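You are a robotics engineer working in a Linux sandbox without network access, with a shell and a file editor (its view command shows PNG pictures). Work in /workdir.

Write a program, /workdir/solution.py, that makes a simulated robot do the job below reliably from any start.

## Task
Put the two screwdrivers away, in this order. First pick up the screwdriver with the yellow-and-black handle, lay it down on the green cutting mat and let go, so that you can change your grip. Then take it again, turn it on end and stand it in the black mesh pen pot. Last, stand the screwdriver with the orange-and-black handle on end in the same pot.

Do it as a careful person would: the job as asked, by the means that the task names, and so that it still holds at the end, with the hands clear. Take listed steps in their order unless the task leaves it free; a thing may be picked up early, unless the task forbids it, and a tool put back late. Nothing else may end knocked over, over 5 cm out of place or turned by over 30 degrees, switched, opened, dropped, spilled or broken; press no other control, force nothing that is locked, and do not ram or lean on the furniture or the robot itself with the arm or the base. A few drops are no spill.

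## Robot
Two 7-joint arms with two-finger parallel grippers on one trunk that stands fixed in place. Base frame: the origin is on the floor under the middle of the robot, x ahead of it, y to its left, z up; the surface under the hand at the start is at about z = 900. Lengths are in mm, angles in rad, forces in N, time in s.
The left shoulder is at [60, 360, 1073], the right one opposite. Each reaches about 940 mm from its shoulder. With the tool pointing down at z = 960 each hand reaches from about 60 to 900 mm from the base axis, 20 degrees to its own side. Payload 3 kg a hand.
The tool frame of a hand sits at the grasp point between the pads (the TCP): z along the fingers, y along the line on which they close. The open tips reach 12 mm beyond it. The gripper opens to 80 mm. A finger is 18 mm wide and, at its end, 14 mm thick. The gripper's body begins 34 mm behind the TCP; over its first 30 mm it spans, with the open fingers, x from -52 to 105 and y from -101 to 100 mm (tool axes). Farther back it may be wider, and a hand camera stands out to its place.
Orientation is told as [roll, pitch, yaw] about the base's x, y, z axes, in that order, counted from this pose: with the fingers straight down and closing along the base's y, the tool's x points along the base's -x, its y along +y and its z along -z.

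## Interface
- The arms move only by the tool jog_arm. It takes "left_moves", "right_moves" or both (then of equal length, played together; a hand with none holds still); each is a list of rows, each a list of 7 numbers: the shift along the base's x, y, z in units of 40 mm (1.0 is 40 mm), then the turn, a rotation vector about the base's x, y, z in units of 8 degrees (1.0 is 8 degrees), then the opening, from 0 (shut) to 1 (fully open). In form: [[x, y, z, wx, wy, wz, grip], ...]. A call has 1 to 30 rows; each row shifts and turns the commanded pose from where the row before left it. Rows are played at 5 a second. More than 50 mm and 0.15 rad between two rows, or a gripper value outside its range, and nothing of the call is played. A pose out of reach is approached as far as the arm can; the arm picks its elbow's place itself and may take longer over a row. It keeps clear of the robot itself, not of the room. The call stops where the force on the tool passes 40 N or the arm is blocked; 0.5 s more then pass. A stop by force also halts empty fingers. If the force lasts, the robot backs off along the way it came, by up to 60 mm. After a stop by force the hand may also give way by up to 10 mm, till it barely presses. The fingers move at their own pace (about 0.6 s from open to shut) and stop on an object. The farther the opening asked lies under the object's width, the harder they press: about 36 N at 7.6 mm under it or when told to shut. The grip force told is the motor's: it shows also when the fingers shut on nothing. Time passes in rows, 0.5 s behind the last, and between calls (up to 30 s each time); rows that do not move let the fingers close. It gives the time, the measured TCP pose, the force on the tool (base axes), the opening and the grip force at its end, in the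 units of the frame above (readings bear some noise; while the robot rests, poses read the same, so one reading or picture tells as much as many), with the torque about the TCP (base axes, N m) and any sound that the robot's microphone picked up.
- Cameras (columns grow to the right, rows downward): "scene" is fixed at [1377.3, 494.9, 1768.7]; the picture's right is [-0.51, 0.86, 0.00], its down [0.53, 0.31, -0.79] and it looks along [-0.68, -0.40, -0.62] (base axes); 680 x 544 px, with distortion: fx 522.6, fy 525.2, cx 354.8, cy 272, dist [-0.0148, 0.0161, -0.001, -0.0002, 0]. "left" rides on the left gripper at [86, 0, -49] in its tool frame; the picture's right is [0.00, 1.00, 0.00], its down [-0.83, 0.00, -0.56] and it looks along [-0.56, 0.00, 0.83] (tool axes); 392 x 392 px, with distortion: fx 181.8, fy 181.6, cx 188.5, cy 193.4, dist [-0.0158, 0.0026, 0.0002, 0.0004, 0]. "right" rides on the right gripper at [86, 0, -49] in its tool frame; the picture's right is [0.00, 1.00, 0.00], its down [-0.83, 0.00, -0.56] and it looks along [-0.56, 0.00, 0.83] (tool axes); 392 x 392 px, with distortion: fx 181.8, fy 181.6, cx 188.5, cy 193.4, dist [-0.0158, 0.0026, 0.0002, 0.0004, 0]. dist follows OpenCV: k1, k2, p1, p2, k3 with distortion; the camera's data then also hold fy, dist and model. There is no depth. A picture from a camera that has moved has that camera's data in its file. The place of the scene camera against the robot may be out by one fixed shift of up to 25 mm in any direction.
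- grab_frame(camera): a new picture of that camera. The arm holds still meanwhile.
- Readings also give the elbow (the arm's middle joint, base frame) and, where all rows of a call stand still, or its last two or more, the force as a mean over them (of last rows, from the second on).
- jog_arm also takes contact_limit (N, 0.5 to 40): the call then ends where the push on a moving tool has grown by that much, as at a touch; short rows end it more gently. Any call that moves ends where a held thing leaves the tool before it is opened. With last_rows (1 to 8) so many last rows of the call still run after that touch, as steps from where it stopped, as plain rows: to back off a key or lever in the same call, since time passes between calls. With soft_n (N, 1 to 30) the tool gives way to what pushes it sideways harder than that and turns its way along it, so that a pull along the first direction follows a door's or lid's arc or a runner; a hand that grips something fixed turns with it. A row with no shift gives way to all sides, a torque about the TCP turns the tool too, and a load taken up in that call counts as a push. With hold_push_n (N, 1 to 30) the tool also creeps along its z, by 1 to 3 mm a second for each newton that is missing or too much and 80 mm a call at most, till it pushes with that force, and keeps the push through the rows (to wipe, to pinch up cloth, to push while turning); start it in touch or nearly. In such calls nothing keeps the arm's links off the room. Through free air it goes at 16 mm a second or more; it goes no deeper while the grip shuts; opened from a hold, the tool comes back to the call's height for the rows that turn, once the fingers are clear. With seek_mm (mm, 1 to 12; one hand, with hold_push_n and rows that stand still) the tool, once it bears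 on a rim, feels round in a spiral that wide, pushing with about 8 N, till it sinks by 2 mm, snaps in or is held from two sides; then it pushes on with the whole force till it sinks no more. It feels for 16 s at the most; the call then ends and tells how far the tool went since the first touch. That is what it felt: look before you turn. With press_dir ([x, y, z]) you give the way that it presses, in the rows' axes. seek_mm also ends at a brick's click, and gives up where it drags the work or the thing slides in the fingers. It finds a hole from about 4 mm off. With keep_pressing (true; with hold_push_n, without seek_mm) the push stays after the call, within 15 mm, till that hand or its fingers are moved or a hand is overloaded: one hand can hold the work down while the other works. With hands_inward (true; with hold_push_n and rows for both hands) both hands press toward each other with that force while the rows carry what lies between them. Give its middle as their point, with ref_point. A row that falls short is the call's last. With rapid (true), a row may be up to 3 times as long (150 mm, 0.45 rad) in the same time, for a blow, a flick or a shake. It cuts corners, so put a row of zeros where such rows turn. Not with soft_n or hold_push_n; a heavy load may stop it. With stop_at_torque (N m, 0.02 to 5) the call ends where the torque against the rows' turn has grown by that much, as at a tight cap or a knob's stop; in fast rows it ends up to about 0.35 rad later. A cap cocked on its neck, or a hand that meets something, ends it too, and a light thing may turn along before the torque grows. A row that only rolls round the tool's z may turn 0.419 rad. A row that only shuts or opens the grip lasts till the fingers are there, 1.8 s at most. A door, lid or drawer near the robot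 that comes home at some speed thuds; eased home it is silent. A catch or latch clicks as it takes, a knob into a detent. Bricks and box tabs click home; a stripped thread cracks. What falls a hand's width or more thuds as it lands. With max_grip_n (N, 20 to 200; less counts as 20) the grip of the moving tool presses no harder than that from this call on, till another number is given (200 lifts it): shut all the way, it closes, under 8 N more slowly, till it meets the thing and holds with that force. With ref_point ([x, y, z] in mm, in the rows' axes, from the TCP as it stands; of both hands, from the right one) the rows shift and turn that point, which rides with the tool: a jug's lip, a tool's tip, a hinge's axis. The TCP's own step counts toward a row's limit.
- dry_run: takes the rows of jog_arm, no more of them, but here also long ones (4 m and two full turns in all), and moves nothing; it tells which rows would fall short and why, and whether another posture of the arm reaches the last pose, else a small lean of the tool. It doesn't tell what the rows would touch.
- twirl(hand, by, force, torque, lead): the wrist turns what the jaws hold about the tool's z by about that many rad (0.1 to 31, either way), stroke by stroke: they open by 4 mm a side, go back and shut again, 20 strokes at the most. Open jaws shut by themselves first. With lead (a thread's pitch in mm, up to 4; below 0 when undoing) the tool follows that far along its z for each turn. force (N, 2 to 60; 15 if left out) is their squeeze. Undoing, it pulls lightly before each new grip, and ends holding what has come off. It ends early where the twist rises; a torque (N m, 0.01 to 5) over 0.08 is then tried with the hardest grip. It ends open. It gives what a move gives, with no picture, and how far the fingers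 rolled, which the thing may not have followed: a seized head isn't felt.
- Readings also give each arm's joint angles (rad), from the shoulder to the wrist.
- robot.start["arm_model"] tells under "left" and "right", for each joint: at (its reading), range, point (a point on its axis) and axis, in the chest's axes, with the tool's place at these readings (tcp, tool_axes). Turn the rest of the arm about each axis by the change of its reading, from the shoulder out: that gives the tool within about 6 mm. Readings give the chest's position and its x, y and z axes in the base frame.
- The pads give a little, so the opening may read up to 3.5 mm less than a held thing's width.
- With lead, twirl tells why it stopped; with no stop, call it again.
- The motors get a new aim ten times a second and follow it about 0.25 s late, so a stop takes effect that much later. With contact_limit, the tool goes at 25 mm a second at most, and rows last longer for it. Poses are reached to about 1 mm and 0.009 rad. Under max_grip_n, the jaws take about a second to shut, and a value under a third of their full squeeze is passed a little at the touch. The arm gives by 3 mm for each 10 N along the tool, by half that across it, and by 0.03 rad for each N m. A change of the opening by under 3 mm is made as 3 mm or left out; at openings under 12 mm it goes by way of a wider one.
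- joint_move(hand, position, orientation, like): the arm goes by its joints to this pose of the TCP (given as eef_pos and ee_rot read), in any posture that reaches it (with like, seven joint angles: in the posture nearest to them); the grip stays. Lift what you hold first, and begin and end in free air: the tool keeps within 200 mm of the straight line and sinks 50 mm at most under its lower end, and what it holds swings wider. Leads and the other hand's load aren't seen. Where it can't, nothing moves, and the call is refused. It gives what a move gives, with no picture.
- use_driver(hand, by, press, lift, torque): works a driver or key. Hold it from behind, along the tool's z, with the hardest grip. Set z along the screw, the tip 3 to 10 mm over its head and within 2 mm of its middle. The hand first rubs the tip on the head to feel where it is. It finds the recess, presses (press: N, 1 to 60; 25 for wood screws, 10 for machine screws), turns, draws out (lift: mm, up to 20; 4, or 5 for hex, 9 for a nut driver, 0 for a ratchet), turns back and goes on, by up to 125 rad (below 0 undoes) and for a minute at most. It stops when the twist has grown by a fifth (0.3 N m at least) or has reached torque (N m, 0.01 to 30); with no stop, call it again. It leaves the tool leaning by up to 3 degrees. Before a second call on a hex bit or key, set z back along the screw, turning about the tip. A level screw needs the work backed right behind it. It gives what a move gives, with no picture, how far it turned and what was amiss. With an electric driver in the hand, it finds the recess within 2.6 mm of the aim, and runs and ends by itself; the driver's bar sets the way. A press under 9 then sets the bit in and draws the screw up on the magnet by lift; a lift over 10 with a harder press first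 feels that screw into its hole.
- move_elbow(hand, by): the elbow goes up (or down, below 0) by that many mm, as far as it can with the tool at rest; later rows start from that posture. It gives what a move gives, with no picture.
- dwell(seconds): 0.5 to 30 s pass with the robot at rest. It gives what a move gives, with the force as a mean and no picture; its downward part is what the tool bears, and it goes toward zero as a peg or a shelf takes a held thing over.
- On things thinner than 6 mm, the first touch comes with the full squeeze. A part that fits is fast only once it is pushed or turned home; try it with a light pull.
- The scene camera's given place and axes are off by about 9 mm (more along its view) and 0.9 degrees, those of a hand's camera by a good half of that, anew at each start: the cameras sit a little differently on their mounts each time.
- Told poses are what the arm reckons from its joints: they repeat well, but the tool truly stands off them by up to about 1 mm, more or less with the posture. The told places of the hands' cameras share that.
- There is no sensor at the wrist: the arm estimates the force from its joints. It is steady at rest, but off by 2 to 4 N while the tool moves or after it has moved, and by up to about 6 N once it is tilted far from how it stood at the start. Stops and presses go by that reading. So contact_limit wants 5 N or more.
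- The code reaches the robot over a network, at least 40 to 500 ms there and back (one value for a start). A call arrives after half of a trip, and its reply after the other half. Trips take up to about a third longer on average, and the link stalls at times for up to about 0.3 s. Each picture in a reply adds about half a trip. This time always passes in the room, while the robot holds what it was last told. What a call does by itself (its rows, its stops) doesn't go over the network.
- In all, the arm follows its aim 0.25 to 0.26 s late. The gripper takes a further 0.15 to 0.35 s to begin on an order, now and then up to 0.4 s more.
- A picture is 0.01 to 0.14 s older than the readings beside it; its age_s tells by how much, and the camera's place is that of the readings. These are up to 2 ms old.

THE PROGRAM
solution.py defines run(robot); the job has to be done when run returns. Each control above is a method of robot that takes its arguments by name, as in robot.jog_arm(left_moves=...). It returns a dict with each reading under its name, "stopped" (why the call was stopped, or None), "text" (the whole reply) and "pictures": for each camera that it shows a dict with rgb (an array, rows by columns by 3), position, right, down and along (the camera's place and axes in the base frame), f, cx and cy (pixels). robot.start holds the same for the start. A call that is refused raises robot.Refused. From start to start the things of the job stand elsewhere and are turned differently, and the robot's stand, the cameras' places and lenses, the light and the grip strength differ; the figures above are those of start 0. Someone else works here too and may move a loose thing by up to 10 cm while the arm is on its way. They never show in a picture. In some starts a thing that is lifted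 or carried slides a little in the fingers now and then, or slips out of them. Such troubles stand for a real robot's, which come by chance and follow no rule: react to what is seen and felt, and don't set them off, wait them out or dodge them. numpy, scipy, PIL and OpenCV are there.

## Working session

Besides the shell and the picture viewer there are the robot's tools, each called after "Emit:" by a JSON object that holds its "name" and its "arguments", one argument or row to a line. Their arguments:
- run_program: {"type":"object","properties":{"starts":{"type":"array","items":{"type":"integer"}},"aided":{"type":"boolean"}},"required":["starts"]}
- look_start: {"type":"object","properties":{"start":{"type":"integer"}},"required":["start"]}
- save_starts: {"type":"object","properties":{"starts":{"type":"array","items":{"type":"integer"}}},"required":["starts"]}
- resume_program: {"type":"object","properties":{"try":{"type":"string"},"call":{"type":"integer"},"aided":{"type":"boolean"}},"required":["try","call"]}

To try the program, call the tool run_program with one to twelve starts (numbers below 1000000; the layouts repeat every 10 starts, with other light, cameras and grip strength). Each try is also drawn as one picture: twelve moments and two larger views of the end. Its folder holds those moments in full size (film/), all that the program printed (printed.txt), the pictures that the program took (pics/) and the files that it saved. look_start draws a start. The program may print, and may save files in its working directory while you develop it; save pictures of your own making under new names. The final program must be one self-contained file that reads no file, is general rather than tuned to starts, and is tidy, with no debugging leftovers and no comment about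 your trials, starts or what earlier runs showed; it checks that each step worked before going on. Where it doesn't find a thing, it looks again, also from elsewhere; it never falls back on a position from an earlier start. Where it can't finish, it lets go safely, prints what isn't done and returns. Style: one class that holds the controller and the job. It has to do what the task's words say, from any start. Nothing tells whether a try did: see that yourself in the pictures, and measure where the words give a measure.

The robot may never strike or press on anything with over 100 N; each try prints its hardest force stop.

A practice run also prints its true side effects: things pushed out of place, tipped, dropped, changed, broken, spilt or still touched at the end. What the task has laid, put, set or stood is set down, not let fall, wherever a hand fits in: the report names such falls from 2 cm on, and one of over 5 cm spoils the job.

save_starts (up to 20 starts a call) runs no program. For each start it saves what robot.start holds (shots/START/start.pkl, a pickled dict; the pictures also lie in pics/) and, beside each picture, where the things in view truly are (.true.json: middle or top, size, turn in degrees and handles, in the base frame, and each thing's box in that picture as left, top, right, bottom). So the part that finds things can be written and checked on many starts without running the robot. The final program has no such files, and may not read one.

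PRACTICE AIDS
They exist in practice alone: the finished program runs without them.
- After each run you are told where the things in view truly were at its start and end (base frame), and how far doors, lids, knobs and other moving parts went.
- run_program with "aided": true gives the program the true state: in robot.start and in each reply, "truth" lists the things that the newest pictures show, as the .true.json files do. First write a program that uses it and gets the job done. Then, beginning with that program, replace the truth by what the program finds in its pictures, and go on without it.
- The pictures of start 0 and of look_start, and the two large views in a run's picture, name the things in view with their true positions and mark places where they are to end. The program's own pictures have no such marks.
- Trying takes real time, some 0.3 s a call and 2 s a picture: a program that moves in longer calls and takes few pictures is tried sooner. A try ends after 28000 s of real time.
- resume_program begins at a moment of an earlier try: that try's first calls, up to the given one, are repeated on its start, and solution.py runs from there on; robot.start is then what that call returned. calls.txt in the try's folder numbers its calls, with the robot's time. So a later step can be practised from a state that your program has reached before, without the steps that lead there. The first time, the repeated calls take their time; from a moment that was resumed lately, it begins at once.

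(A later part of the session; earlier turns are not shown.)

```bash
cd /workdir && cat src/plan.py src/move.py
```

```text
    # ------------------------------------------------------------------ the plan of the bench

    @staticmethod
    def erase(view, driver):
        """Marks the screwdriver that is being worked on in a view, so that the plan takes its place as bare."""
        along = np.arange(0, LENGTH + 5, 5)
        for pixel, depth, radius in zip(*project(view, driver.butt + along[:, None] * driver.way),
                                        np.where(along < LENGTH / 2, 25, 12)):
            cv2.circle(view.erased, tuple(map(int, pixel)), int(radius * view.focal[0] / max(depth, 80)), 1, -1)

    def draw_plan(self):
        """Works out from the overviews where the mat is, what is bare and where there is room above."""
        views, cells = list(self.overviews), plan_points(BENCH_Z)
        sights = [project(view, cells) for view in views]
        distances = np.array([np.where((depth > 50) & (sample(view.unmasked, pixels) > 0.99),
                                       np.linalg.norm(cells - view.eye, axis=-1), np.inf)
                              for view, (pixels, depth) in zip(views, sights)])

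        def from_nearest(masks):
            values = np.array([sample(np.float32(mask), pixels) for mask, (pixels, _) in zip(masks, sights)])
            return (np.take_along_axis(values, distances.argmin(0)[None], 0)[0] > 0.5) & np.isfinite(distances.min(0))

        green = from_nearest(view.green for view in views)
        _, labels, stats, _ = cv2.connectedComponentsWithStats(np.uint8(green))
        mat = np.uint8(green & (stats[labels, cv2.CC_STAT_AREA] > 300)) | (self.plan.mat if self.plan else 0)
        if mat.any():
            cv2.fillConvexPoly(mat, cv2.convexHull(cv2.findNonZero(mat)), 1)
        floors = [hit(view, np.moveaxis(np.indices(view.light.shape)[::-1], 0, -1), BENCH_Z) for view in views]
        grounds = []
        for view, floor in zip(views, floors):
            near_mat, within_mat = (on_plan(inset(mat) > cells_in, floor) > 0.5 for cells_in in (-4, 3))
            even = cv2.morphologyEx(view.light, cv2.MORPH_GRADIENT, np.ones((3, 3))) < 0.13
            grounds.append(np.where(near_mat, closed(view.green | view.erased | view.pale & ~within_mat, 5),
                                    closed(opened(view.pale & even, 3) | view.erased, 3)))
        bare = from_nearest(grounds)
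        bench = inset(bare) > 6
        edge = PLAN_CORNER[0] + PLAN_CELL * (np.median(bench.argmax(0)[bench.any(0)]) - 6)
        for view, floor, ground in zip(views, floors, grounds):
            view.room = inset(closed(ground | (floor[..., 0] < edge + 25), 3) * view.unmasked)
        self.plan = SimpleNamespace(
            views=views, edge=edge, mat=mat, bare=PLAN_CELL * inset(bare & (cells[..., 0] > edge + 30)),
            bare_mat=PLAN_CELL * inset(mat * from_nearest(view.green | view.erased for view in views)))

    def room(self, points):
        """How far points in the air are from things, by the best sight of bare ground under or past them.

        Near the pot the room falls off steeply.
        """
        room = np.where(points[..., 2] > CLUTTER_Z, 200.0, np.maximum(on_plan(self.plan.bare + 50, points) - 50, -50.0))
        for view in self.plan.views:
            pixels, depth = project(view, points)
            seen = sample(view.room, pixels, -50.0) * depth / view.focal[0]
            room = np.where(depth > 50, np.maximum(room, seen), room)
        top = POT_FLOOR_Z + LENGTH + 10 if self.standing else POT_RIM_Z + 10
        return np.where(points[..., 2] < top, np.minimum(room, 4 * (gap(points, self.pot) - POT_RADIUS - 18)), room)

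    def at_rest(self, point):
        """This place at the height of the axis of a screwdriver that lies there."""
        on_mat = on_plan(self.plan.mat, point) > 0.5
        return at_height(point, BENCH_Z + MAT_THICKNESS * on_mat + HANDLE_RADIUS)

    # ------------------------------------------------------------------ moving

    def pose(self, hand):
        return (np.array(self.readings[f"{hand}_eef_pos"], float),
                Rotation.from_euler("xyz", self.readings[f"{hand}_ee_rot"]).as_matrix() @ TOOL_DOWN)

    @staticmethod
    def easy_yaw(hand, position):
        """The tool's yaw at which the wrist is in the middle of its range."""
        return azimuth(position - SHOULDER[hand]) - SIDE[hand] * np.pi / 4

    def attitude(self, hand, pose):
        """A pose's tilt (a rotation vector) with its yaw, counted within the wrist's range, added as z."""
        turned = pose[1] @ TOOL_DOWN
        _, _, z, w = Rotation.from_matrix(turned).as_quat()
        middle = self.easy_yaw(hand, pose[0])
        yaw = middle + wrap(2 * np.arctan2(z, w) - middle)
        return at_height(Rotation.from_matrix(turn(-yaw * UP) @ turned).as_rotvec(), yaw)

    def wrist_room(self, hand, pose):
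        """How far the wrist is from the end of its range at a pose."""
        return WRIST_RANGE - abs(self.attitude(hand, pose)[2] - self.easy_yaw(hand, pose[0]))

    def path(self, hand, start, goal, stride=40.0, swing=0.13):
        """Poses along a straight way, turning in the sense that the wrist can."""
        first, last = self.attitude(hand, start), self.attitude(hand, goal)
        angle = gap(first, last) + abs(last[2] - first[2])
        count = int(max(np.linalg.norm(goal[0] - start[0]) / stride, angle / swing)) + 1
        return [(position, turn(attitude * UP) @ turn(attitude * [1, 1, 0]) @ TOOL_DOWN) for position, attitude
                in zip(np.linspace(start[0], goal[0], count + 1), np.linspace(first, last, count + 1))][1:]

    def rows(self, hand, poses):
        return {f"{hand}_moves": [
            [*map(float, (end[0] - start[0]) / 40.0),
             *map(float, Rotation.from_matrix(end[1] @ start[1].T).as_rotvec() / np.radians(8.0)), self.opening[hand]]
            for start, end in zip([self.pose(hand)] + poses, poses)]}

    def reachable(self, hand, *goals):
        poses = [self.pose(hand)]
        for goal in goals:
            poses += self.path(hand, poses[-1], goal, stride=250.0, swing=0.8)
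        return "every row is in reach" in self.robot.dry_run(**self.rows(hand, poses[1:31]))["text"]

    def jog(self, hand, poses, **options):
        """Plays poses as rows and returns why the robot stopped early, if it did."""
        self.readings.update(self.robot.jog_arm(**self.rows(hand, poses), **options))
        held, stopped = self.held[hand], self.readings["stopped"]
        if held and self.readings[f"{hand}_grasp_force"] < 8:
            self.readings.update(self.robot.dwell(seconds=1.0))
        if held and self.readings[f"{hand}_width"] < 2.5:
            self.forget_held(hand)
            raise RuntimeError(f"the {held.name} screwdriver slipped out of the fingers")
        return stopped

    def go(self, hand, goal, stride=40.0, slack=2.0, touch=None):
        """Moves the tool straight to a pose. With touch (N), returns whether it met something first."""
        options = {"contact_limit": touch} if touch else {}
        for _ in range(5):
            if apart(self.pose(hand), goal) < slack:
                return False
            stopped = self.jog(hand, self.path(hand, self.pose(hand), goal, stride)[:30], **options)
            if stopped and touch:
                return True
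            if stopped:
                raise RuntimeError(f"the {hand} arm was {stopped}")
        if apart(self.pose(hand), goal) > slack + 3:
            raise RuntimeError(f"the {hand} arm cannot reach {np.round(goal[0])}")
        return False

    def lower(self, hand, goal, enough, touch=6.0):
        """Feels its way down to a pose, till a touch below the height enough or two touches at one height."""
        height = np.inf
        while self.go(hand, goal, stride=4.5, slack=1.5, touch=touch):
            last, height = height, self.pose(hand)[0][2]
            if height < enough or height > last - 1.5:
                break
        return self.pose(hand)[0][2] < enough

    def travel(self, hand, goal, slack=2.0):
        """Goes to a pose over the top of all that stands on the bench."""
        height = POT_FLOOR_Z + LENGTH + 60 if self.standing else CLUTTER_Z + 30
        for pose in (self.pose(hand), goal):
            self.go(hand, raised(pose, max(pose[0][2], height)), slack=max(slack, 10.0))
        self.go(hand, goal, slack=slack)

    def park(self, hand):
        self.travel(hand, (np.array([380.0, SIDE[hand] * 500.0, 1250.0]), TOOL_DOWN), slack=20.0)

    def set_opening(self, hand, opening):
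        self.opening[hand] = opening
        self.jog(hand, [self.pose(hand)])
        return self.readings[f"{hand}_width"]

    @staticmethod
    def looking_down(eye, top_azimuth):
        """The tool's pose that points its camera straight down from eye."""
        axes = frame(level(top_azimuth), -UP) @ frame(EX, CAMERA_ALONG).T
        return eye - axes @ CAMERA_AT, axes

    def watching_pot(self, hand):
        """The pose from which a hand sees the pot and what the other hand holds over it."""
        toward = level(-SIDE[hand] * np.radians(105.0))
        return self.pot - 200 * toward + 210 * UP, frame(UP, toward - 0.21 * UP)

    @staticmethod
    def gripping(driver, along, lean, facing):
        """The pose for a grip on a lying screwdriver."""
        ahead = facing * driver.way
        return driver.butt + along * driver.way + 1.5 * UP, frame(ahead, -UP * np.cos(lean) - ahead * np.sin(lean))

    @staticmethod
    def placing(held, butt, way, back):
        """The pose that puts the held screwdriver there, with the wrist on the side back."""
        axes = frame(back, way) @ frame(-UP, held.way).T
        return butt - axes @ held.butt, axes

    def forget_held(self, hand):
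        """Takes it that the held screwdriver now lies below where it was."""
        held, self.held[hand] = self.held[hand], None
        position, axes = self.pose(hand)
        self.lying[held.name] = SimpleNamespace(
            butt=self.at_rest(position + axes @ held.butt), way=level(azimuth(axes @ held.way)))
```

```bash
cd /workdir && sed -n 1,250p src/job.py
```

```text
    # ------------------------------------------------------------------ finding things

    def sweep(self):
        """Yields new views of the bench: from above with each free hand, from the room, then from more places."""
        places = [(True, 300.0), None, (False, 300.0), (True, 80.0), (False, 40.0), (True, 560.0), (False, 560.0)]
        for place in places:
            if place is None:
                yield self.look("scene")
                continue
            for hand in SIDE:
                if not self.held[hand]:
                    near, y = place[0], SIDE[hand] * place[1]
                    self.park(OTHER[hand])
                    self.travel(hand, self.looking_down(np.array([470.0, y, 1330.0]), np.pi) if near
                                else (np.array([640.0, y, 1220.0]), TOOL_DOWN), slack=40.0)
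                    yield self.look(hand, overview=True)

    def find_pot(self, views):
        pot = next(filter(None, map(self.see_pot, views)), None)
        if not pot:
            raise RuntimeError("the pot was not found")
        self.pot = pot.foot

    def watch_pot(self, hand):
        """Looks at the pot from the hand's side, notes where it stands and returns the view."""
        if apart(self.pose(hand), self.watching_pot(hand)) > 25:
            self.travel(hand, self.watching_pot(hand), slack=20.0)
        view = self.look(hand)
        self.find_pot([view])
        return view

    def over_pot(self, hand, top):
        """A pose in reach from which a hand looks down on the pot, with the picture's top at this azimuth."""
        toward = unit(at_height(SHOULDER[hand] - self.pot, 0.0))
        poses = [self.looking_down(self.pot + 300 * UP + shift * toward, top) for shift in (0, 40, 80, 120)]
        return next((pose for pose in poses if self.reachable(hand, pose)), poses[-1])

    def calibrate(self, hand):
        """Finds how a hand's camera sits on its mount, by looking at the pot from three sides."""
        self.park(OTHER[hand])
        for _ in range(3):
            views, feet = [], []
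            for top in (125.0, -115.0, None):
                self.travel(hand, self.over_pot(hand, SIDE[hand] * np.radians(top)) if top
                            else self.watching_pot(hand), slack=30.0)
                views.append(self.look(hand, overview=True))
                pot = self.see_pot(views[-1], free_height=True)
                if not pot:
                    self.find_pot(self.sweep())
                    break
                feet.append(pot.foot)
                self.pot = at_height(pot.foot, BENCH_Z)
            else:
                mount, foot, miss = self.solve_mount(views, feet)
                if miss < 2.5:
                    self.mount[hand], self.pot = mount, foot
                    for view in self.overviews:
                        self.remount(view, self.mount[view.camera])
                    return
        raise RuntimeError(f"the {hand} camera's sightings of the pot do not agree")

    def survey(self):
        """Looks the bench over, finds the pot and the screwdrivers and calibrates both hands' cameras."""
        sweep = self.sweep()
        views = [next(sweep), next(sweep)]
        self.find_pot(chain(views, sweep))
        for hand in ("right", "left"):
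            self.calibrate(hand)
        self.draw_plan()
        for name in HUES:
            fits = filter(None, (self.see_lying(name, view) for view in self.overviews))
            self.lying[name] = max(fits, key=lambda fit: fit.match + fit.black, default=None)

    def overlook(self, name, guess):
        """Looks down on the place where a screwdriver should lie. Returns the hand over it, or None if it isn't seen."""
        for _ in range(3):
            middle = guess.butt + LENGTH / 2 * guess.way
            hand = "left" if middle[1] > 0 else "right"
            poses = [raised(self.gripping(guess, LENGTH / 2, 0.0, facing), BENCH_Z + 220) for facing in (1, -1)]
            self.park(OTHER[hand])
            self.travel(hand, poses[0] if self.wrist_room(hand, poses[0]) > 0 else poses[1], slack=25.0)
            view = self.look(hand, overview=True)
            self.lying[name] = seen = self.see_lying(name, view)
            pot = self.see_pot(view)
            if pot and gap(pot.foot, self.pot) > 15:
                self.pot = pot.foot
            if not seen:
                return None
            self.erase(view, seen)
            self.draw_plan()
            if gap(seen.butt, guess.butt) < 40 and seen.way @ guess.way > 0.9:
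                return hand
            guess = seen
        return None

    def find(self, name):
        """Finds a lying screwdriver, where it was last seen or anywhere else. Returns the hand that is over it."""
        for guess in chain([self.lying[name]], (self.see_lying(name, view) for view in self.sweep())):
            hand = guess and self.overlook(name, guess)
            if hand:
                return hand
        raise RuntimeError(f"the {name} screwdriver was not found")

    # ------------------------------------------------------------------ picking up and laying down

    def choose_grip(self, hand, name, grips, least_room):
        """The one of these grips that is in reach and leaves the hand the most room; None if none will do."""
        rated = []
        for rank, grip in enumerate(grips):
            pose = self.gripping(self.lying[name], *grip)
            face, fingers = (pose[0] + points @ pose[1].T for points in (HAND_FACE, FINGERS))
            if (self.wrist_room(hand, pose) > 0 and gap(face, self.pot).min() > POT_RADIUS + 4
                    and all(apart(pose, blocked) > 10 for blocked in self.blocked)):
                room = min(self.room(face).min(), 3 * self.room(fingers).min() - 40, 15.0)
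                rated.append((room - 2 * rank, grip, pose))
        for room, grip, pose in sorted(rated, key=lambda option: -option[0]):
            if room > least_room and self.reachable(hand, raised(pose, pose[0][2] + 80), pose):
                return grip
        return None

    def still_there(self, name, hand, grip, tolerance):
        """Looks at a screwdriver from close by. Returns its pose if the place to grip it has not moved."""
        last = self.lying[name]
        seen = self.fit_driver(name, [self.look(hand)], last.butt, last.way, LYING_FREEDOMS)
        shift = self.gripping(seen, *grip)[0] - self.gripping(last, *grip)[0]
        return seen if seen.match > 0.35 and np.linalg.norm(shift - 0.4 * (shift @ last.way) * last.way) < tolerance else None

    def close_on(self, hand, name, driver, grip):
        """Shuts the hand on a screwdriver and returns whether the opening shows that it holds it."""
        width, along = self.set_opening(hand, 0.0), grip[0]
        if not (3.0 < width < 9.0 if along > NECK_AT else 22.0 < width < 40.0):
            self.set_opening(hand, GRIP_OPENING)
            return False
        position, axes = self.pose(hand)
        way = unit(axes.T @ driver.way * [1, 0, 1])
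        gripped = axes.T @ (driver.butt + along * driver.way - position) * [1, 0, 1]
        self.held[hand] = SimpleNamespace(name=name, butt=gripped - along * way, way=way, grip=grip)
        return True

    def pick_up(self, name, to_stand):
        """Grips a lying screwdriver, with a shaft grip if it is to stand and there is room. Returns the hand."""
        for _ in range(5):
            hand = self.find(name)
            grip = (to_stand and self.choose_grip(hand, name, SHAFT_GRIPS, -25.0)
                    or self.choose_grip(hand, name, CARRYING_GRIPS, -np.inf))
            if not grip:
                raise RuntimeError(f"there is no room for the hand at the {name} screwdriver")
            pose = self.gripping(self.lying[name], *grip)
            if apart(self.pose(hand), (self.pose(hand)[0], pose[1])) > 50:
                self.travel(hand, raised(pose, BENCH_Z + 220), slack=10.0)
            self.opening[hand] = GRIP_OPENING
            self.go(hand, raised(pose, pose[0][2] + 80), stride=25.0)
            seen = self.still_there(name, hand, grip, 15.0)
            if not seen:
                continue
            self.lying[name] = seen
            pose = self.gripping(seen, *grip)
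            self.go(hand, raised(pose, pose[0][2] + 70), stride=25.0)
            if not self.lower(hand, pose, pose[0][2] + 4):
                self.blocked.append(pose)
            elif self.still_there(name, hand, grip, 10.0) and self.close_on(hand, name, seen, grip):
                return hand
        raise RuntimeError(f"the {name} screwdriver could not be gripped")

    def choose_spot(self, hand, on_mat):
        """The pose for laying the held screwdriver on bare ground, where the hand can then take it by its shaft."""
        held, here = self.held[hand], self.pose(hand)[0]
        ground = self.plan.bare_mat if on_mat else self.plan.bare
        room = self.room(plan_points(BENCH_Z + 50))
        cells = plan_points(BENCH_Z + HANDLE_RADIUS)
        butts = cells[::2, ::2][(ground[::2, ::2] > 14) & (SIDE[hand] * cells[::2, ::2, 1] > -60)]
        along, radius = np.arange(0.0, LENGTH + 10, 20.0), np.repeat([20.0, 8.0], 6)
        spots = []
        for way in level(np.radians(np.arange(0, 360, 15))):
            margin = (on_plan(ground, butts[:, None] + along[:, None] * way) - radius).min(1, initial=np.inf)
            places, margin = butts[margin > 0], margin[margin > 0]
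            poses = [self.placing(held, STILL, way, UP), self.gripping(SimpleNamespace(butt=STILL, way=way), *SHAFT_GRIPS[0])]
            score = np.minimum(2 * margin, 30.0)
            for offset, axes in poses:
                positions = places + offset
                strain = np.abs(wrap(azimuth(-axes[:, 0]) - self.easy_yaw(hand, positions)))
                score = np.min([score, on_plan(room, positions[:, None] + HAND_FACE @ axes.T).min(1),
                                on_plan(self.plan.bare, positions[:, None] + FINGERS @ axes.T).min(1) * 2 - 10,
                                200 * (WRIST_RANGE - 0.1 - strain), SIDE[hand] * positions[:, 1] - 20,
                                (gap(positions, SHOULDER[hand]) - 240) / 2, (780 - gap(positions, SHOULDER[hand])) / 2,
                                *(2 * gap(positions, blocked[0]) - 110 for blocked in self.blocked)], axis=0)
            swing = abs(self.attitude(hand, (here, poses[0][1]))[2] - self.attitude(hand, self.pose(hand))[2])
            score -= 0.01 * gap(places + poses[0][0], here) + 0.5 * swing
            if len(places):
                spots.append((score.max(), places[score.argmax()], way))
        for score, butt, way in sorted(spots, key=lambda spot: -spot[0])[:8]:
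            spot = SimpleNamespace(butt=at_height(butt, self.at_rest(butt + NECK_AT / 2 * way)[2]), way=way)
            pose = self.placing(held, spot.butt, way, UP)
            if score > -45 and self.reachable(hand, raised(pose, CLUTTER_Z), pose, self.gripping(spot, *SHAFT_GRIPS[0])):
                return pose
        raise RuntimeError("no bare place was found to lay the screwdriver on")

    def route_cost(self, hand, route):
        """How long a route with the held screwdriver is, counted more where things are near.

        It is infinite where the hand or the screwdriver has no room, or the screwdriver nears the bench's edge.
        """
        held = self.held[hand]
        along = np.r_[BALANCE_AT, np.linspace(0, LENGTH, 9)]
        body = np.vstack([held.butt + along[:, None] * held.way, STILL, HAND_FACE])
        needed = np.r_[np.where(along < LENGTH / 2, 24.0, 10.0), 24.0, np.full(len(HAND_FACE), -20.0)]
        poses = chain(route[:1], *(self.path(hand, *leg, stride=25.0, swing=0.17) for leg in zip(route, route[1:])))
        points = np.array([position + body @ axes.T for position, axes in poses]) - 18 * UP
        balance, spare = points[:, 0, 0], (self.room(points) - needed).min(1)
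        if points[..., 2].min() < BENCH_Z + 25 or balance.min() < min(balance[0] - 5, self.plan.edge + 100) or spare.min() < 0:
            return np.inf
        return np.sum(1 + 6 * ramp(spare, 50.0, 0.0) ** 2 + ramp(balance - self.plan.edge, 200.0, 100.0))

    def best_routes(self, hand, routes):
        """Yields the best few of these routes that are clear and in reach."""
        costs = [self.route_cost(hand, route) for route in routes]
        for index in np.argsort(costs)[:8]:
            if np.isfinite(costs[index]) and self.reachable(hand, *routes[index]):
                yield routes[index]

    def level_route(self, hand, goal):
        """The best route from above the hand to a pose at that pose's height, straight or round a corner; or None."""
        start = raised(self.pose(hand), goal[0][2])
        corners = grid(self.plan.edge + np.arange(120, 400, 50), SIDE[hand] * np.arange(-40, 600, 60), [goal[0][2]])
        corners = corners[np.argsort(gap(corners, start[0]) + gap(corners, goal[0]))][:30]
        routes = [[start, (corner, before[1]), (corner, after[1]), goal] for corner in corners
                  for before, after in ((goal, goal), (start, start), (start, goal))]
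        return next(self.best_routes(hand, [[start, goal]] + routes), None)

    def carry(self, hand, goal):
        """Lifts the held screwdriver and takes it to above a pose, as low as the things on the way allow."""
        routes = (self.level_route(hand, raised(goal, height)) for height in CARRYING_HEIGHTS if height >= goal[0][2])
        highest = [raised(pose, CARRYING_HEIGHTS[-1]) for pose in (self.pose(hand), goal)]
        for pose in next(filter(None, routes), highest):
            self.go(hand, pose, stride=22.0)

    def lay_down(self, hand, on_mat):
        """Lays the held screwdriver on a bare place, lets go and lifts the hand."""
        for _ in range(4):
            pose = self.choose_spot(hand, on_mat)
            self.carry(hand, pose)
            self.go(hand, raised(pose, min(self.pose(hand)[0][2], pose[0][2] + 90)), stride=20.0)
            if any(self.lower(hand, raised(pose, pose[0][2] - 5), pose[0][2] + 6, touch) for touch in (6.0, 10.0)):
                break
            self.blocked.append(pose)
        else:
            raise RuntimeError("the screwdriver could not be laid down")
        self.forget_held(hand)
        self.set_opening(hand, GRIP_OPENING)
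```

```bash
cd /workdir && sed -n 250,480p src/job.py; cat src/tail.py src/dev.py
```

```text
        self.set_opening(hand, GRIP_OPENING)
        self.go(hand, raised(self.pose(hand), BENCH_Z + 120), stride=20.0, slack=5.0)

    def lay_on_mat(self, name):
        self.lay_down(self.pick_up(name, to_stand=False), on_mat=True)
        self.find(name)
        driver = self.lying[name]
        if on_plan(self.plan.mat, driver.butt + np.array([[10.0], [LENGTH - 30]]) * driver.way).min() < 0.5:
            raise RuntimeError(f"the {name} screwdriver does not lie on the mat")
        self.laid_on_mat = True

    # ------------------------------------------------------------------ standing in the pot

    @staticmethod
    def wrist_side(hand):
        """The side of the pot on which a hand is while it holds a screwdriver on end."""
        return level(SIDE[hand] * np.radians(60.0))

    def place_in_pot(self, hand):
        """Where a butt is to stand, from the pot's axis, and the room that a handle has there.

        The first screwdriver stands by the wall across from where the other hand will come; the
        second as far from the first as can be.
        """
        if not self.standing:
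            return -17.0 * self.wrist_side(OTHER[hand]), np.inf
        places = 17.5 * level(np.radians(np.arange(0, 360, 5)))
        along = np.arange(10.0, LENGTH, 10.0)
        radius = np.interp(along, [45, 81, 104, 110], [16, 12.5, 12.5, 3])
        axis = np.array([driver.butt + along[:, None] * driver.way for driver in self.standing.values()])
        room = (gap(places[:, None, None], axis) - radius).min((1, 2)) - HANDLE_RADIUS
        return places[room.argmax()], room.max()

    def check_standing(self, views):
        """Notes which screwdrivers these views, one from each side, show standing in the pot."""
        drivers = {name: self.see_standing(name, views) for name in HUES}
        self.standing = {name: driver for name, driver in drivers.items() if driver}

    def look_into_pot(self):
        self.find_pot(self.sweep())
        self.check_standing([self.watch_pot(hand) for hand in SIDE])

    def beside_pot(self, hand):
        """The pose in which the held screwdriver is on end beside the pot, its butt higher than the rim."""
        back = self.wrist_side(hand)
        return self.placing(self.held[hand], at_height(self.pot + 105 * back, POT_RIM_Z + 25), UP, back)

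    def turn_on_end(self, hand):
        """Carries the held screwdriver to a free place near the pot and, rising from there, turns it on end."""
        upright = self.beside_pot(hand)
        for height in CARRYING_HEIGHTS:
            poses = [(at_height(self.pot + distance * level(SIDE[hand] * np.radians(bearing)), height),
                      self.placing(self.held[hand], STILL, -level(SIDE[hand] * np.radians(heading)), UP)[1])
                     for distance, bearing, heading in product((175, 215), (45, 60, 75, 90, 105), (20, 40, 55))]
            turns = self.best_routes(hand, [[pose, upright] for pose in poses if self.wrist_room(hand, pose) > 0.1])
            route = next(filter(None, (self.level_route(hand, pose) for pose, _ in turns)), None)
            if route:
                for pose in [*route, upright]:
                    self.go(hand, pose, stride=20.0)
                return
        raise RuntimeError("there is no room by the pot to turn the screwdriver on end")

    def follow_pot(self, hand):
        """The other hand's view of the pot. If the pot has been moved, the held screwdriver is first taken beside it."""
        for _ in range(3):
            last, view = self.pot, self.watch_pot(OTHER[hand])
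            if gap(self.pot, last) < 30:
                return view
            self.carry(hand, self.beside_pot(hand))
            self.go(hand, self.beside_pot(hand), stride=20.0)
        raise RuntimeError("the pot does not stay in its place")

    def line_up(self, hand, view, offset):
        """Brings the held screwdriver upright over its place in the pot, guided by the other hand's camera."""
        held, way = self.held[hand], unit(UP + 0.015 * unit(offset))
        for attempt in range(8):
            seen = self.see_held(hand, view)
            if seen.match < 0.4:
                raise RuntimeError(f"the {held.name} screwdriver is not seen in the hand")
            position, axes = self.pose(hand)
            held.butt, held.way = axes.T @ (seen.butt - position), axes.T @ seen.way
            over = at_height(self.pot + offset, POT_RIM_Z + 25)
            if max(gap(seen.butt, over), 100 * np.linalg.norm(seen.way - way)) < 1.4 + 0.3 * attempt:
                return
            self.go(hand, self.placing(held, over, way, self.wrist_side(hand)), stride=15.0, slack=0.7)
            view = self.follow_pot(hand)
        raise RuntimeError(f"the {held.name} screwdriver could not be lined up with the pot")

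    def sink(self, hand):
        """Lowers the held screwdriver into the pot. Returns whether it is seen to stand on the pot's floor."""
        held = self.held[hand]
        position, axes = self.pose(hand)
        seated = POT_FLOOR_Z - (axes @ held.butt)[2]
        goal = at_height(position, seated - 10), axes
        if not self.lower(hand, goal, seated + 6) and self.pose(hand)[0][2] < seated + POT_HEIGHT - 15:
            self.lower(hand, goal, seated + 6, touch=9.0)
        seen = self.see_held(hand, self.watch_pot(OTHER[hand]), may_swing=False)
        return seen.match > 0.2 and gap(seen.butt, self.pot) < POT_RADIUS - 5 and seen.butt[2] < POT_FLOOR_Z + 10

    def comes_out(self, hand, over):
        """Draws the held screwdriver up to a pose again, unless the pot is seen to rise with it."""
        stuck = self.pose(hand)
        if stuck[0][2] < over[0][2] - 35:
            self.go(hand, raised(stuck, stuck[0][2] + 20), stride=5.0)
            pot = self.see_pot(self.look(OTHER[hand]), free_height=True)
            if not pot or pot.foot[2] > BENCH_Z + 10:
                self.lower(hand, stuck, stuck[0][2] + 5)
                return False
        self.go(hand, over, stride=10.0)
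        return True

    def set_in_pot(self, hand):
        """Stands the screwdriver that is held on end in the pot, lets go, backs off and checks."""
        view = self.follow_pot(hand)
        for name, driver in self.standing.items():
            if self.driver_match(name, view, (self.pot + driver.butt)[None], driver.way[None])[0] < 0.9:
                raise RuntimeError(f"the {name} screwdriver has shifted in the pot")
        name, offset = self.held[hand].name, self.place_in_pot(hand)[0]
        for share in (1.0, 0.8, 1.15):
            self.line_up(hand, view, share * offset)
            over = self.pose(hand)
            if self.sink(hand) or not self.comes_out(hand, over):
                break
            view = self.follow_pot(hand)
        else:
            raise RuntimeError(f"the {name} screwdriver did not go down into the pot")
        self.held[hand], self.lying[name] = None, None
        self.standing[name] = SimpleNamespace(butt=offset, way=UP)
        for opening in (0.2, 0.45):
            self.set_opening(hand, opening)
        position, axes = self.pose(hand)
        self.go(hand, (position - 100 * axes[:, 2], axes), stride=15.0, slack=5.0)
        self.set_opening(hand, 1.0)
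        self.check_standing([self.look(hand), self.watch_pot(OTHER[hand])])
        if name not in self.standing:
            raise RuntimeError(f"the {name} screwdriver is not seen in the pot")

    def stand_in_pot(self, name):
        """Takes a lying screwdriver and stands it in the pot; if only a carrying grip fits, lays it where there is room."""
        hand = self.pick_up(name, to_stand=True)
        if self.held[hand].grip in SHAFT_GRIPS:
            self.turn_on_end(hand)
            self.set_in_pot(hand)
        else:
            self.lay_down(hand, on_mat=False)

    def make_room(self, hand):
        """Takes the screwdriver that leans across the pot by its shaft and stands it by the wall."""
        (name, leaning), = self.standing.items()
        driver, back = SimpleNamespace(butt=self.pot + leaning.butt, way=leaning.way), self.wrist_side(hand)
        along, lean, _ = grip = SHAFT_GRIPS[-1]
        way = turn(lean * EY) @ EX
        position, axes = self.placing(SimpleNamespace(butt=-along * way, way=way), driver.butt, driver.way, back)
        self.opening[hand] = 0.45
        self.go(hand, (position - 70 * axes[:, 2], axes), stride=15.0, slack=5.0)
        self.go(hand, (position, axes), stride=10.0)
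        if not self.close_on(hand, name, driver, grip):
            self.go(hand, (position - 100 * axes[:, 2], axes), stride=15.0, slack=5.0)
            raise RuntimeError(f"the {name} screwdriver could not be gripped in the pot")
        self.standing = {}
        for z in (POT_FLOOR_Z + 15, POT_RIM_Z + 25):
            self.go(hand, self.placing(self.held[hand], at_height(self.pot, z), UP, back), stride=8.0)
        self.set_in_pot(hand)

    # ------------------------------------------------------------------ the job

    def stand_back(self):
        """Lays down what a hand still holds and draws both hands back."""
        for hand in sorted(SIDE, key=lambda hand: bool(self.held[hand])):
            if self.held[hand]:
                self.lay_down(hand, on_mat=False)
            if self.opening[hand] < 1.0:
                self.set_opening(hand, 1.0)
            self.park(hand)

    def let_go(self):
        """Lowers what a hand still holds straight down till it rests, and opens the hand."""
        for hand in SIDE:
            with suppress(Exception):
                if self.held[hand]:
                    self.lower(hand, raised(self.pose(hand), BENCH_Z + HANDLE_RADIUS), BENCH_Z + 25)
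            self.held[hand] = None
            with suppress(Exception):
                self.set_opening(hand, 1.0)
                self.park(hand)

    def recover(self):
        """After a setback: empties and clears the hands and sees what is in the pot."""
        try:
            self.stand_back()
        except Exception:
            self.let_go()
        if self.laid_on_mat:
            with suppress(Exception):
                self.look_into_pot()

    def steps_left(self):
        """What is still to do, in order, each as its words and its action."""
        steps = [("look the bench over", self.survey)] if self.plan is None else []
        if not self.laid_on_mat:
            steps.append(("lay the yellow screwdriver on the mat", partial(self.lay_on_mat, "yellow")))
        if len(self.standing) == 1 and self.place_in_pot("left")[1] < -4:
            steps.append(("make room in the pot", partial(self.make_room, "left")))
        return steps + [(f"stand the {name} screwdriver in the pot", partial(self.stand_in_pot, name))
                        for name in HUES if name not in self.standing]

    def run(self):
        self.overviews = [self.develop(hand, self.robot.start["pictures"][hand]) for hand in SIDE]
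        faults = 0
        for _ in range(24):
            try:
                if self.steps_left():
                    self.steps_left()[0][1]()
                if not self.steps_left():
                    self.stand_back()
                    print("Both screwdrivers stand in the pot.")
                    return
            except Exception as setback:
                print(f"Setback: {setback}.")
                self.recover()
                faults += "slipped" not in str(setback)
                if faults == 6:
                    break
        self.let_go()
        print("Not done: " + "; ".join(words for words, _ in self.steps_left()) + ".")


def run(robot):
    ScrewdriverJob(robot).run()


import pickle, time, traceback
TN={'yellow':'flat screwdriver','orange':'cross screwdriver','pot':'pen pot'}
def fmt(x):
    if isinstance(x,SimpleNamespace): return '{'+' '.join(f'{k}={fmt(v)}' for k,v in vars(x).items() if k not in('rgb','light','dark','colour','unmasked','green','pale','erased','room','told_eye','told_axes','focal','centre','dist','axes'))+'}'
    if isinstance(x,np.ndarray): return str(np.round(x,2 if np.abs(x).max(initial=0)<1.1 else 1).tolist()) if x.size<8 and x.ndim<2 else 'arr'
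    if isinstance(x,(float,np.floating)): return f'{x:.2f}'
    if isinstance(x,(tuple,list)): return '('+','.join(fmt(v) for v in x)+')'
    if isinstance(x,dict): return '{'+','.join(f'{k}:{fmt(v)}' for k,v in x.items())+'}'
    return str(x)[:90]
def tr(k,t):
    c=np.array(t['centre'])
    if k=='pot': return f"pot {fmt(c)} tilt {t['tilt']}"
    if c[2]>945: return f"{k} centre {fmt(c)}"
    w=level(np.radians(t['yaw'])); return f"{k} butt {fmt(c-w*(t['size'][0]/2+3))} way {fmt(w)}"
class Spy:
    def __init__(s,robot,log): s.r=robot; s.log=log; s.start=robot.start; s.Refused=robot.Refused; s.n=0; s.k=0; s.T={}; s.t=0
    def __getattr__(s,name):
        def call(**kw):
            r=getattr(s.r,name)(**kw); s.k+=1; s.t=r.get('time_s',s.t)
            if name=='grab_frame':
                s.n+=1; pickle.dump(r,open(f"v{s.n:02d}_{kw['camera']}.pkl",'wb'))
                T={t['name']:t for t in r.get('truth',[])}
                s.log(f"PIC v{s.n:02d} {kw['camera']} call {s.k} "+' '.join(tr(k,T[v]) for k,v in TN.items() if v in T))
            elif name=='jog_arm':
                h='left' if 'left_moves' in kw else 'right'
                s.log(f"  jog {s.k} {h} n{len(kw[h+'_moves'])} {kw.get('contact_limit','')} t {s.t} at {r[h+'_eef_pos']} w {r[h+'_width']} g {r[h+'_grasp_force']} F {r[h+'_ft_force']} q7 {r[h+'_joint angles'][6]} {(r['stopped'] or '')[:110]} {'SOUND '+str(r.get('sound')) if r.get('sound') else ''}")
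            elif name=='dry_run' and 'every row' not in r['text']: s.log('  dry '+r['text'][:300])
            return r
        return call
def run(robot):
    f=open('log.txt','w')
    def log(t): f.write(t+'\n'); f.flush()
    job=ScrewdriverJob(Spy(robot,log))
    def wrap_(name):
        fn=getattr(job,name)
        def w(*a,**k):
            t=time.process_time()
            if name in('turn_on_end',): pickle.dump({k:v for k,v in vars(job).items() if k in('plan','pot','lying','mount','held','standing')},open(f'state_{name}_{job.robot.k}.pkl','wb'))
            try: r=fn(*a,**k)
            except Exception as e:
                log(f'{name} RAISED {e!r}'+('' if isinstance(e,RuntimeError) else traceback.format_exc())); raise
            log(f"{name}({','.join(x for x in a if isinstance(x,str))}) -> {fmt(r)} [{time.process_time()-t:.1f}s]")
            if name in('choose_spot','survey'): pickle.dump({k:v for k,v in vars(job).items() if k in('plan','pot','lying','mount','held')},open(f'state_{name}_{job.robot.k}.pkl','wb'))
            return r
        setattr(job,name,w)
    for n in ('see_pot','solve_mount','see_lying','see_held','see_standing','still_there','choose_grip','choose_spot','sink','survey','lay_on_mat','stand_in_pot','pick_up','stand_back','line_up','make_room','place_in_pot','comes_out','look_into_pot','turn_on_end','carry','recover','level_route','lay_down'): wrap_(n)
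    fd=job.fit_driver
    def fit(name,view,butt,way,fr):
        r=fd(name,view,butt,way,fr); log(f'    fit {name} {fmt(r)}'); return r
    job.fit_driver=fit
    dm=job.driver_match
    def match(name,view,butts,ways):
        r=dm(name,view,butts,ways)
        if len(r)==1: log(f'    match {name} {r[0]:.2f}')
        return r
    job.driver_match=match
    job.run()
```

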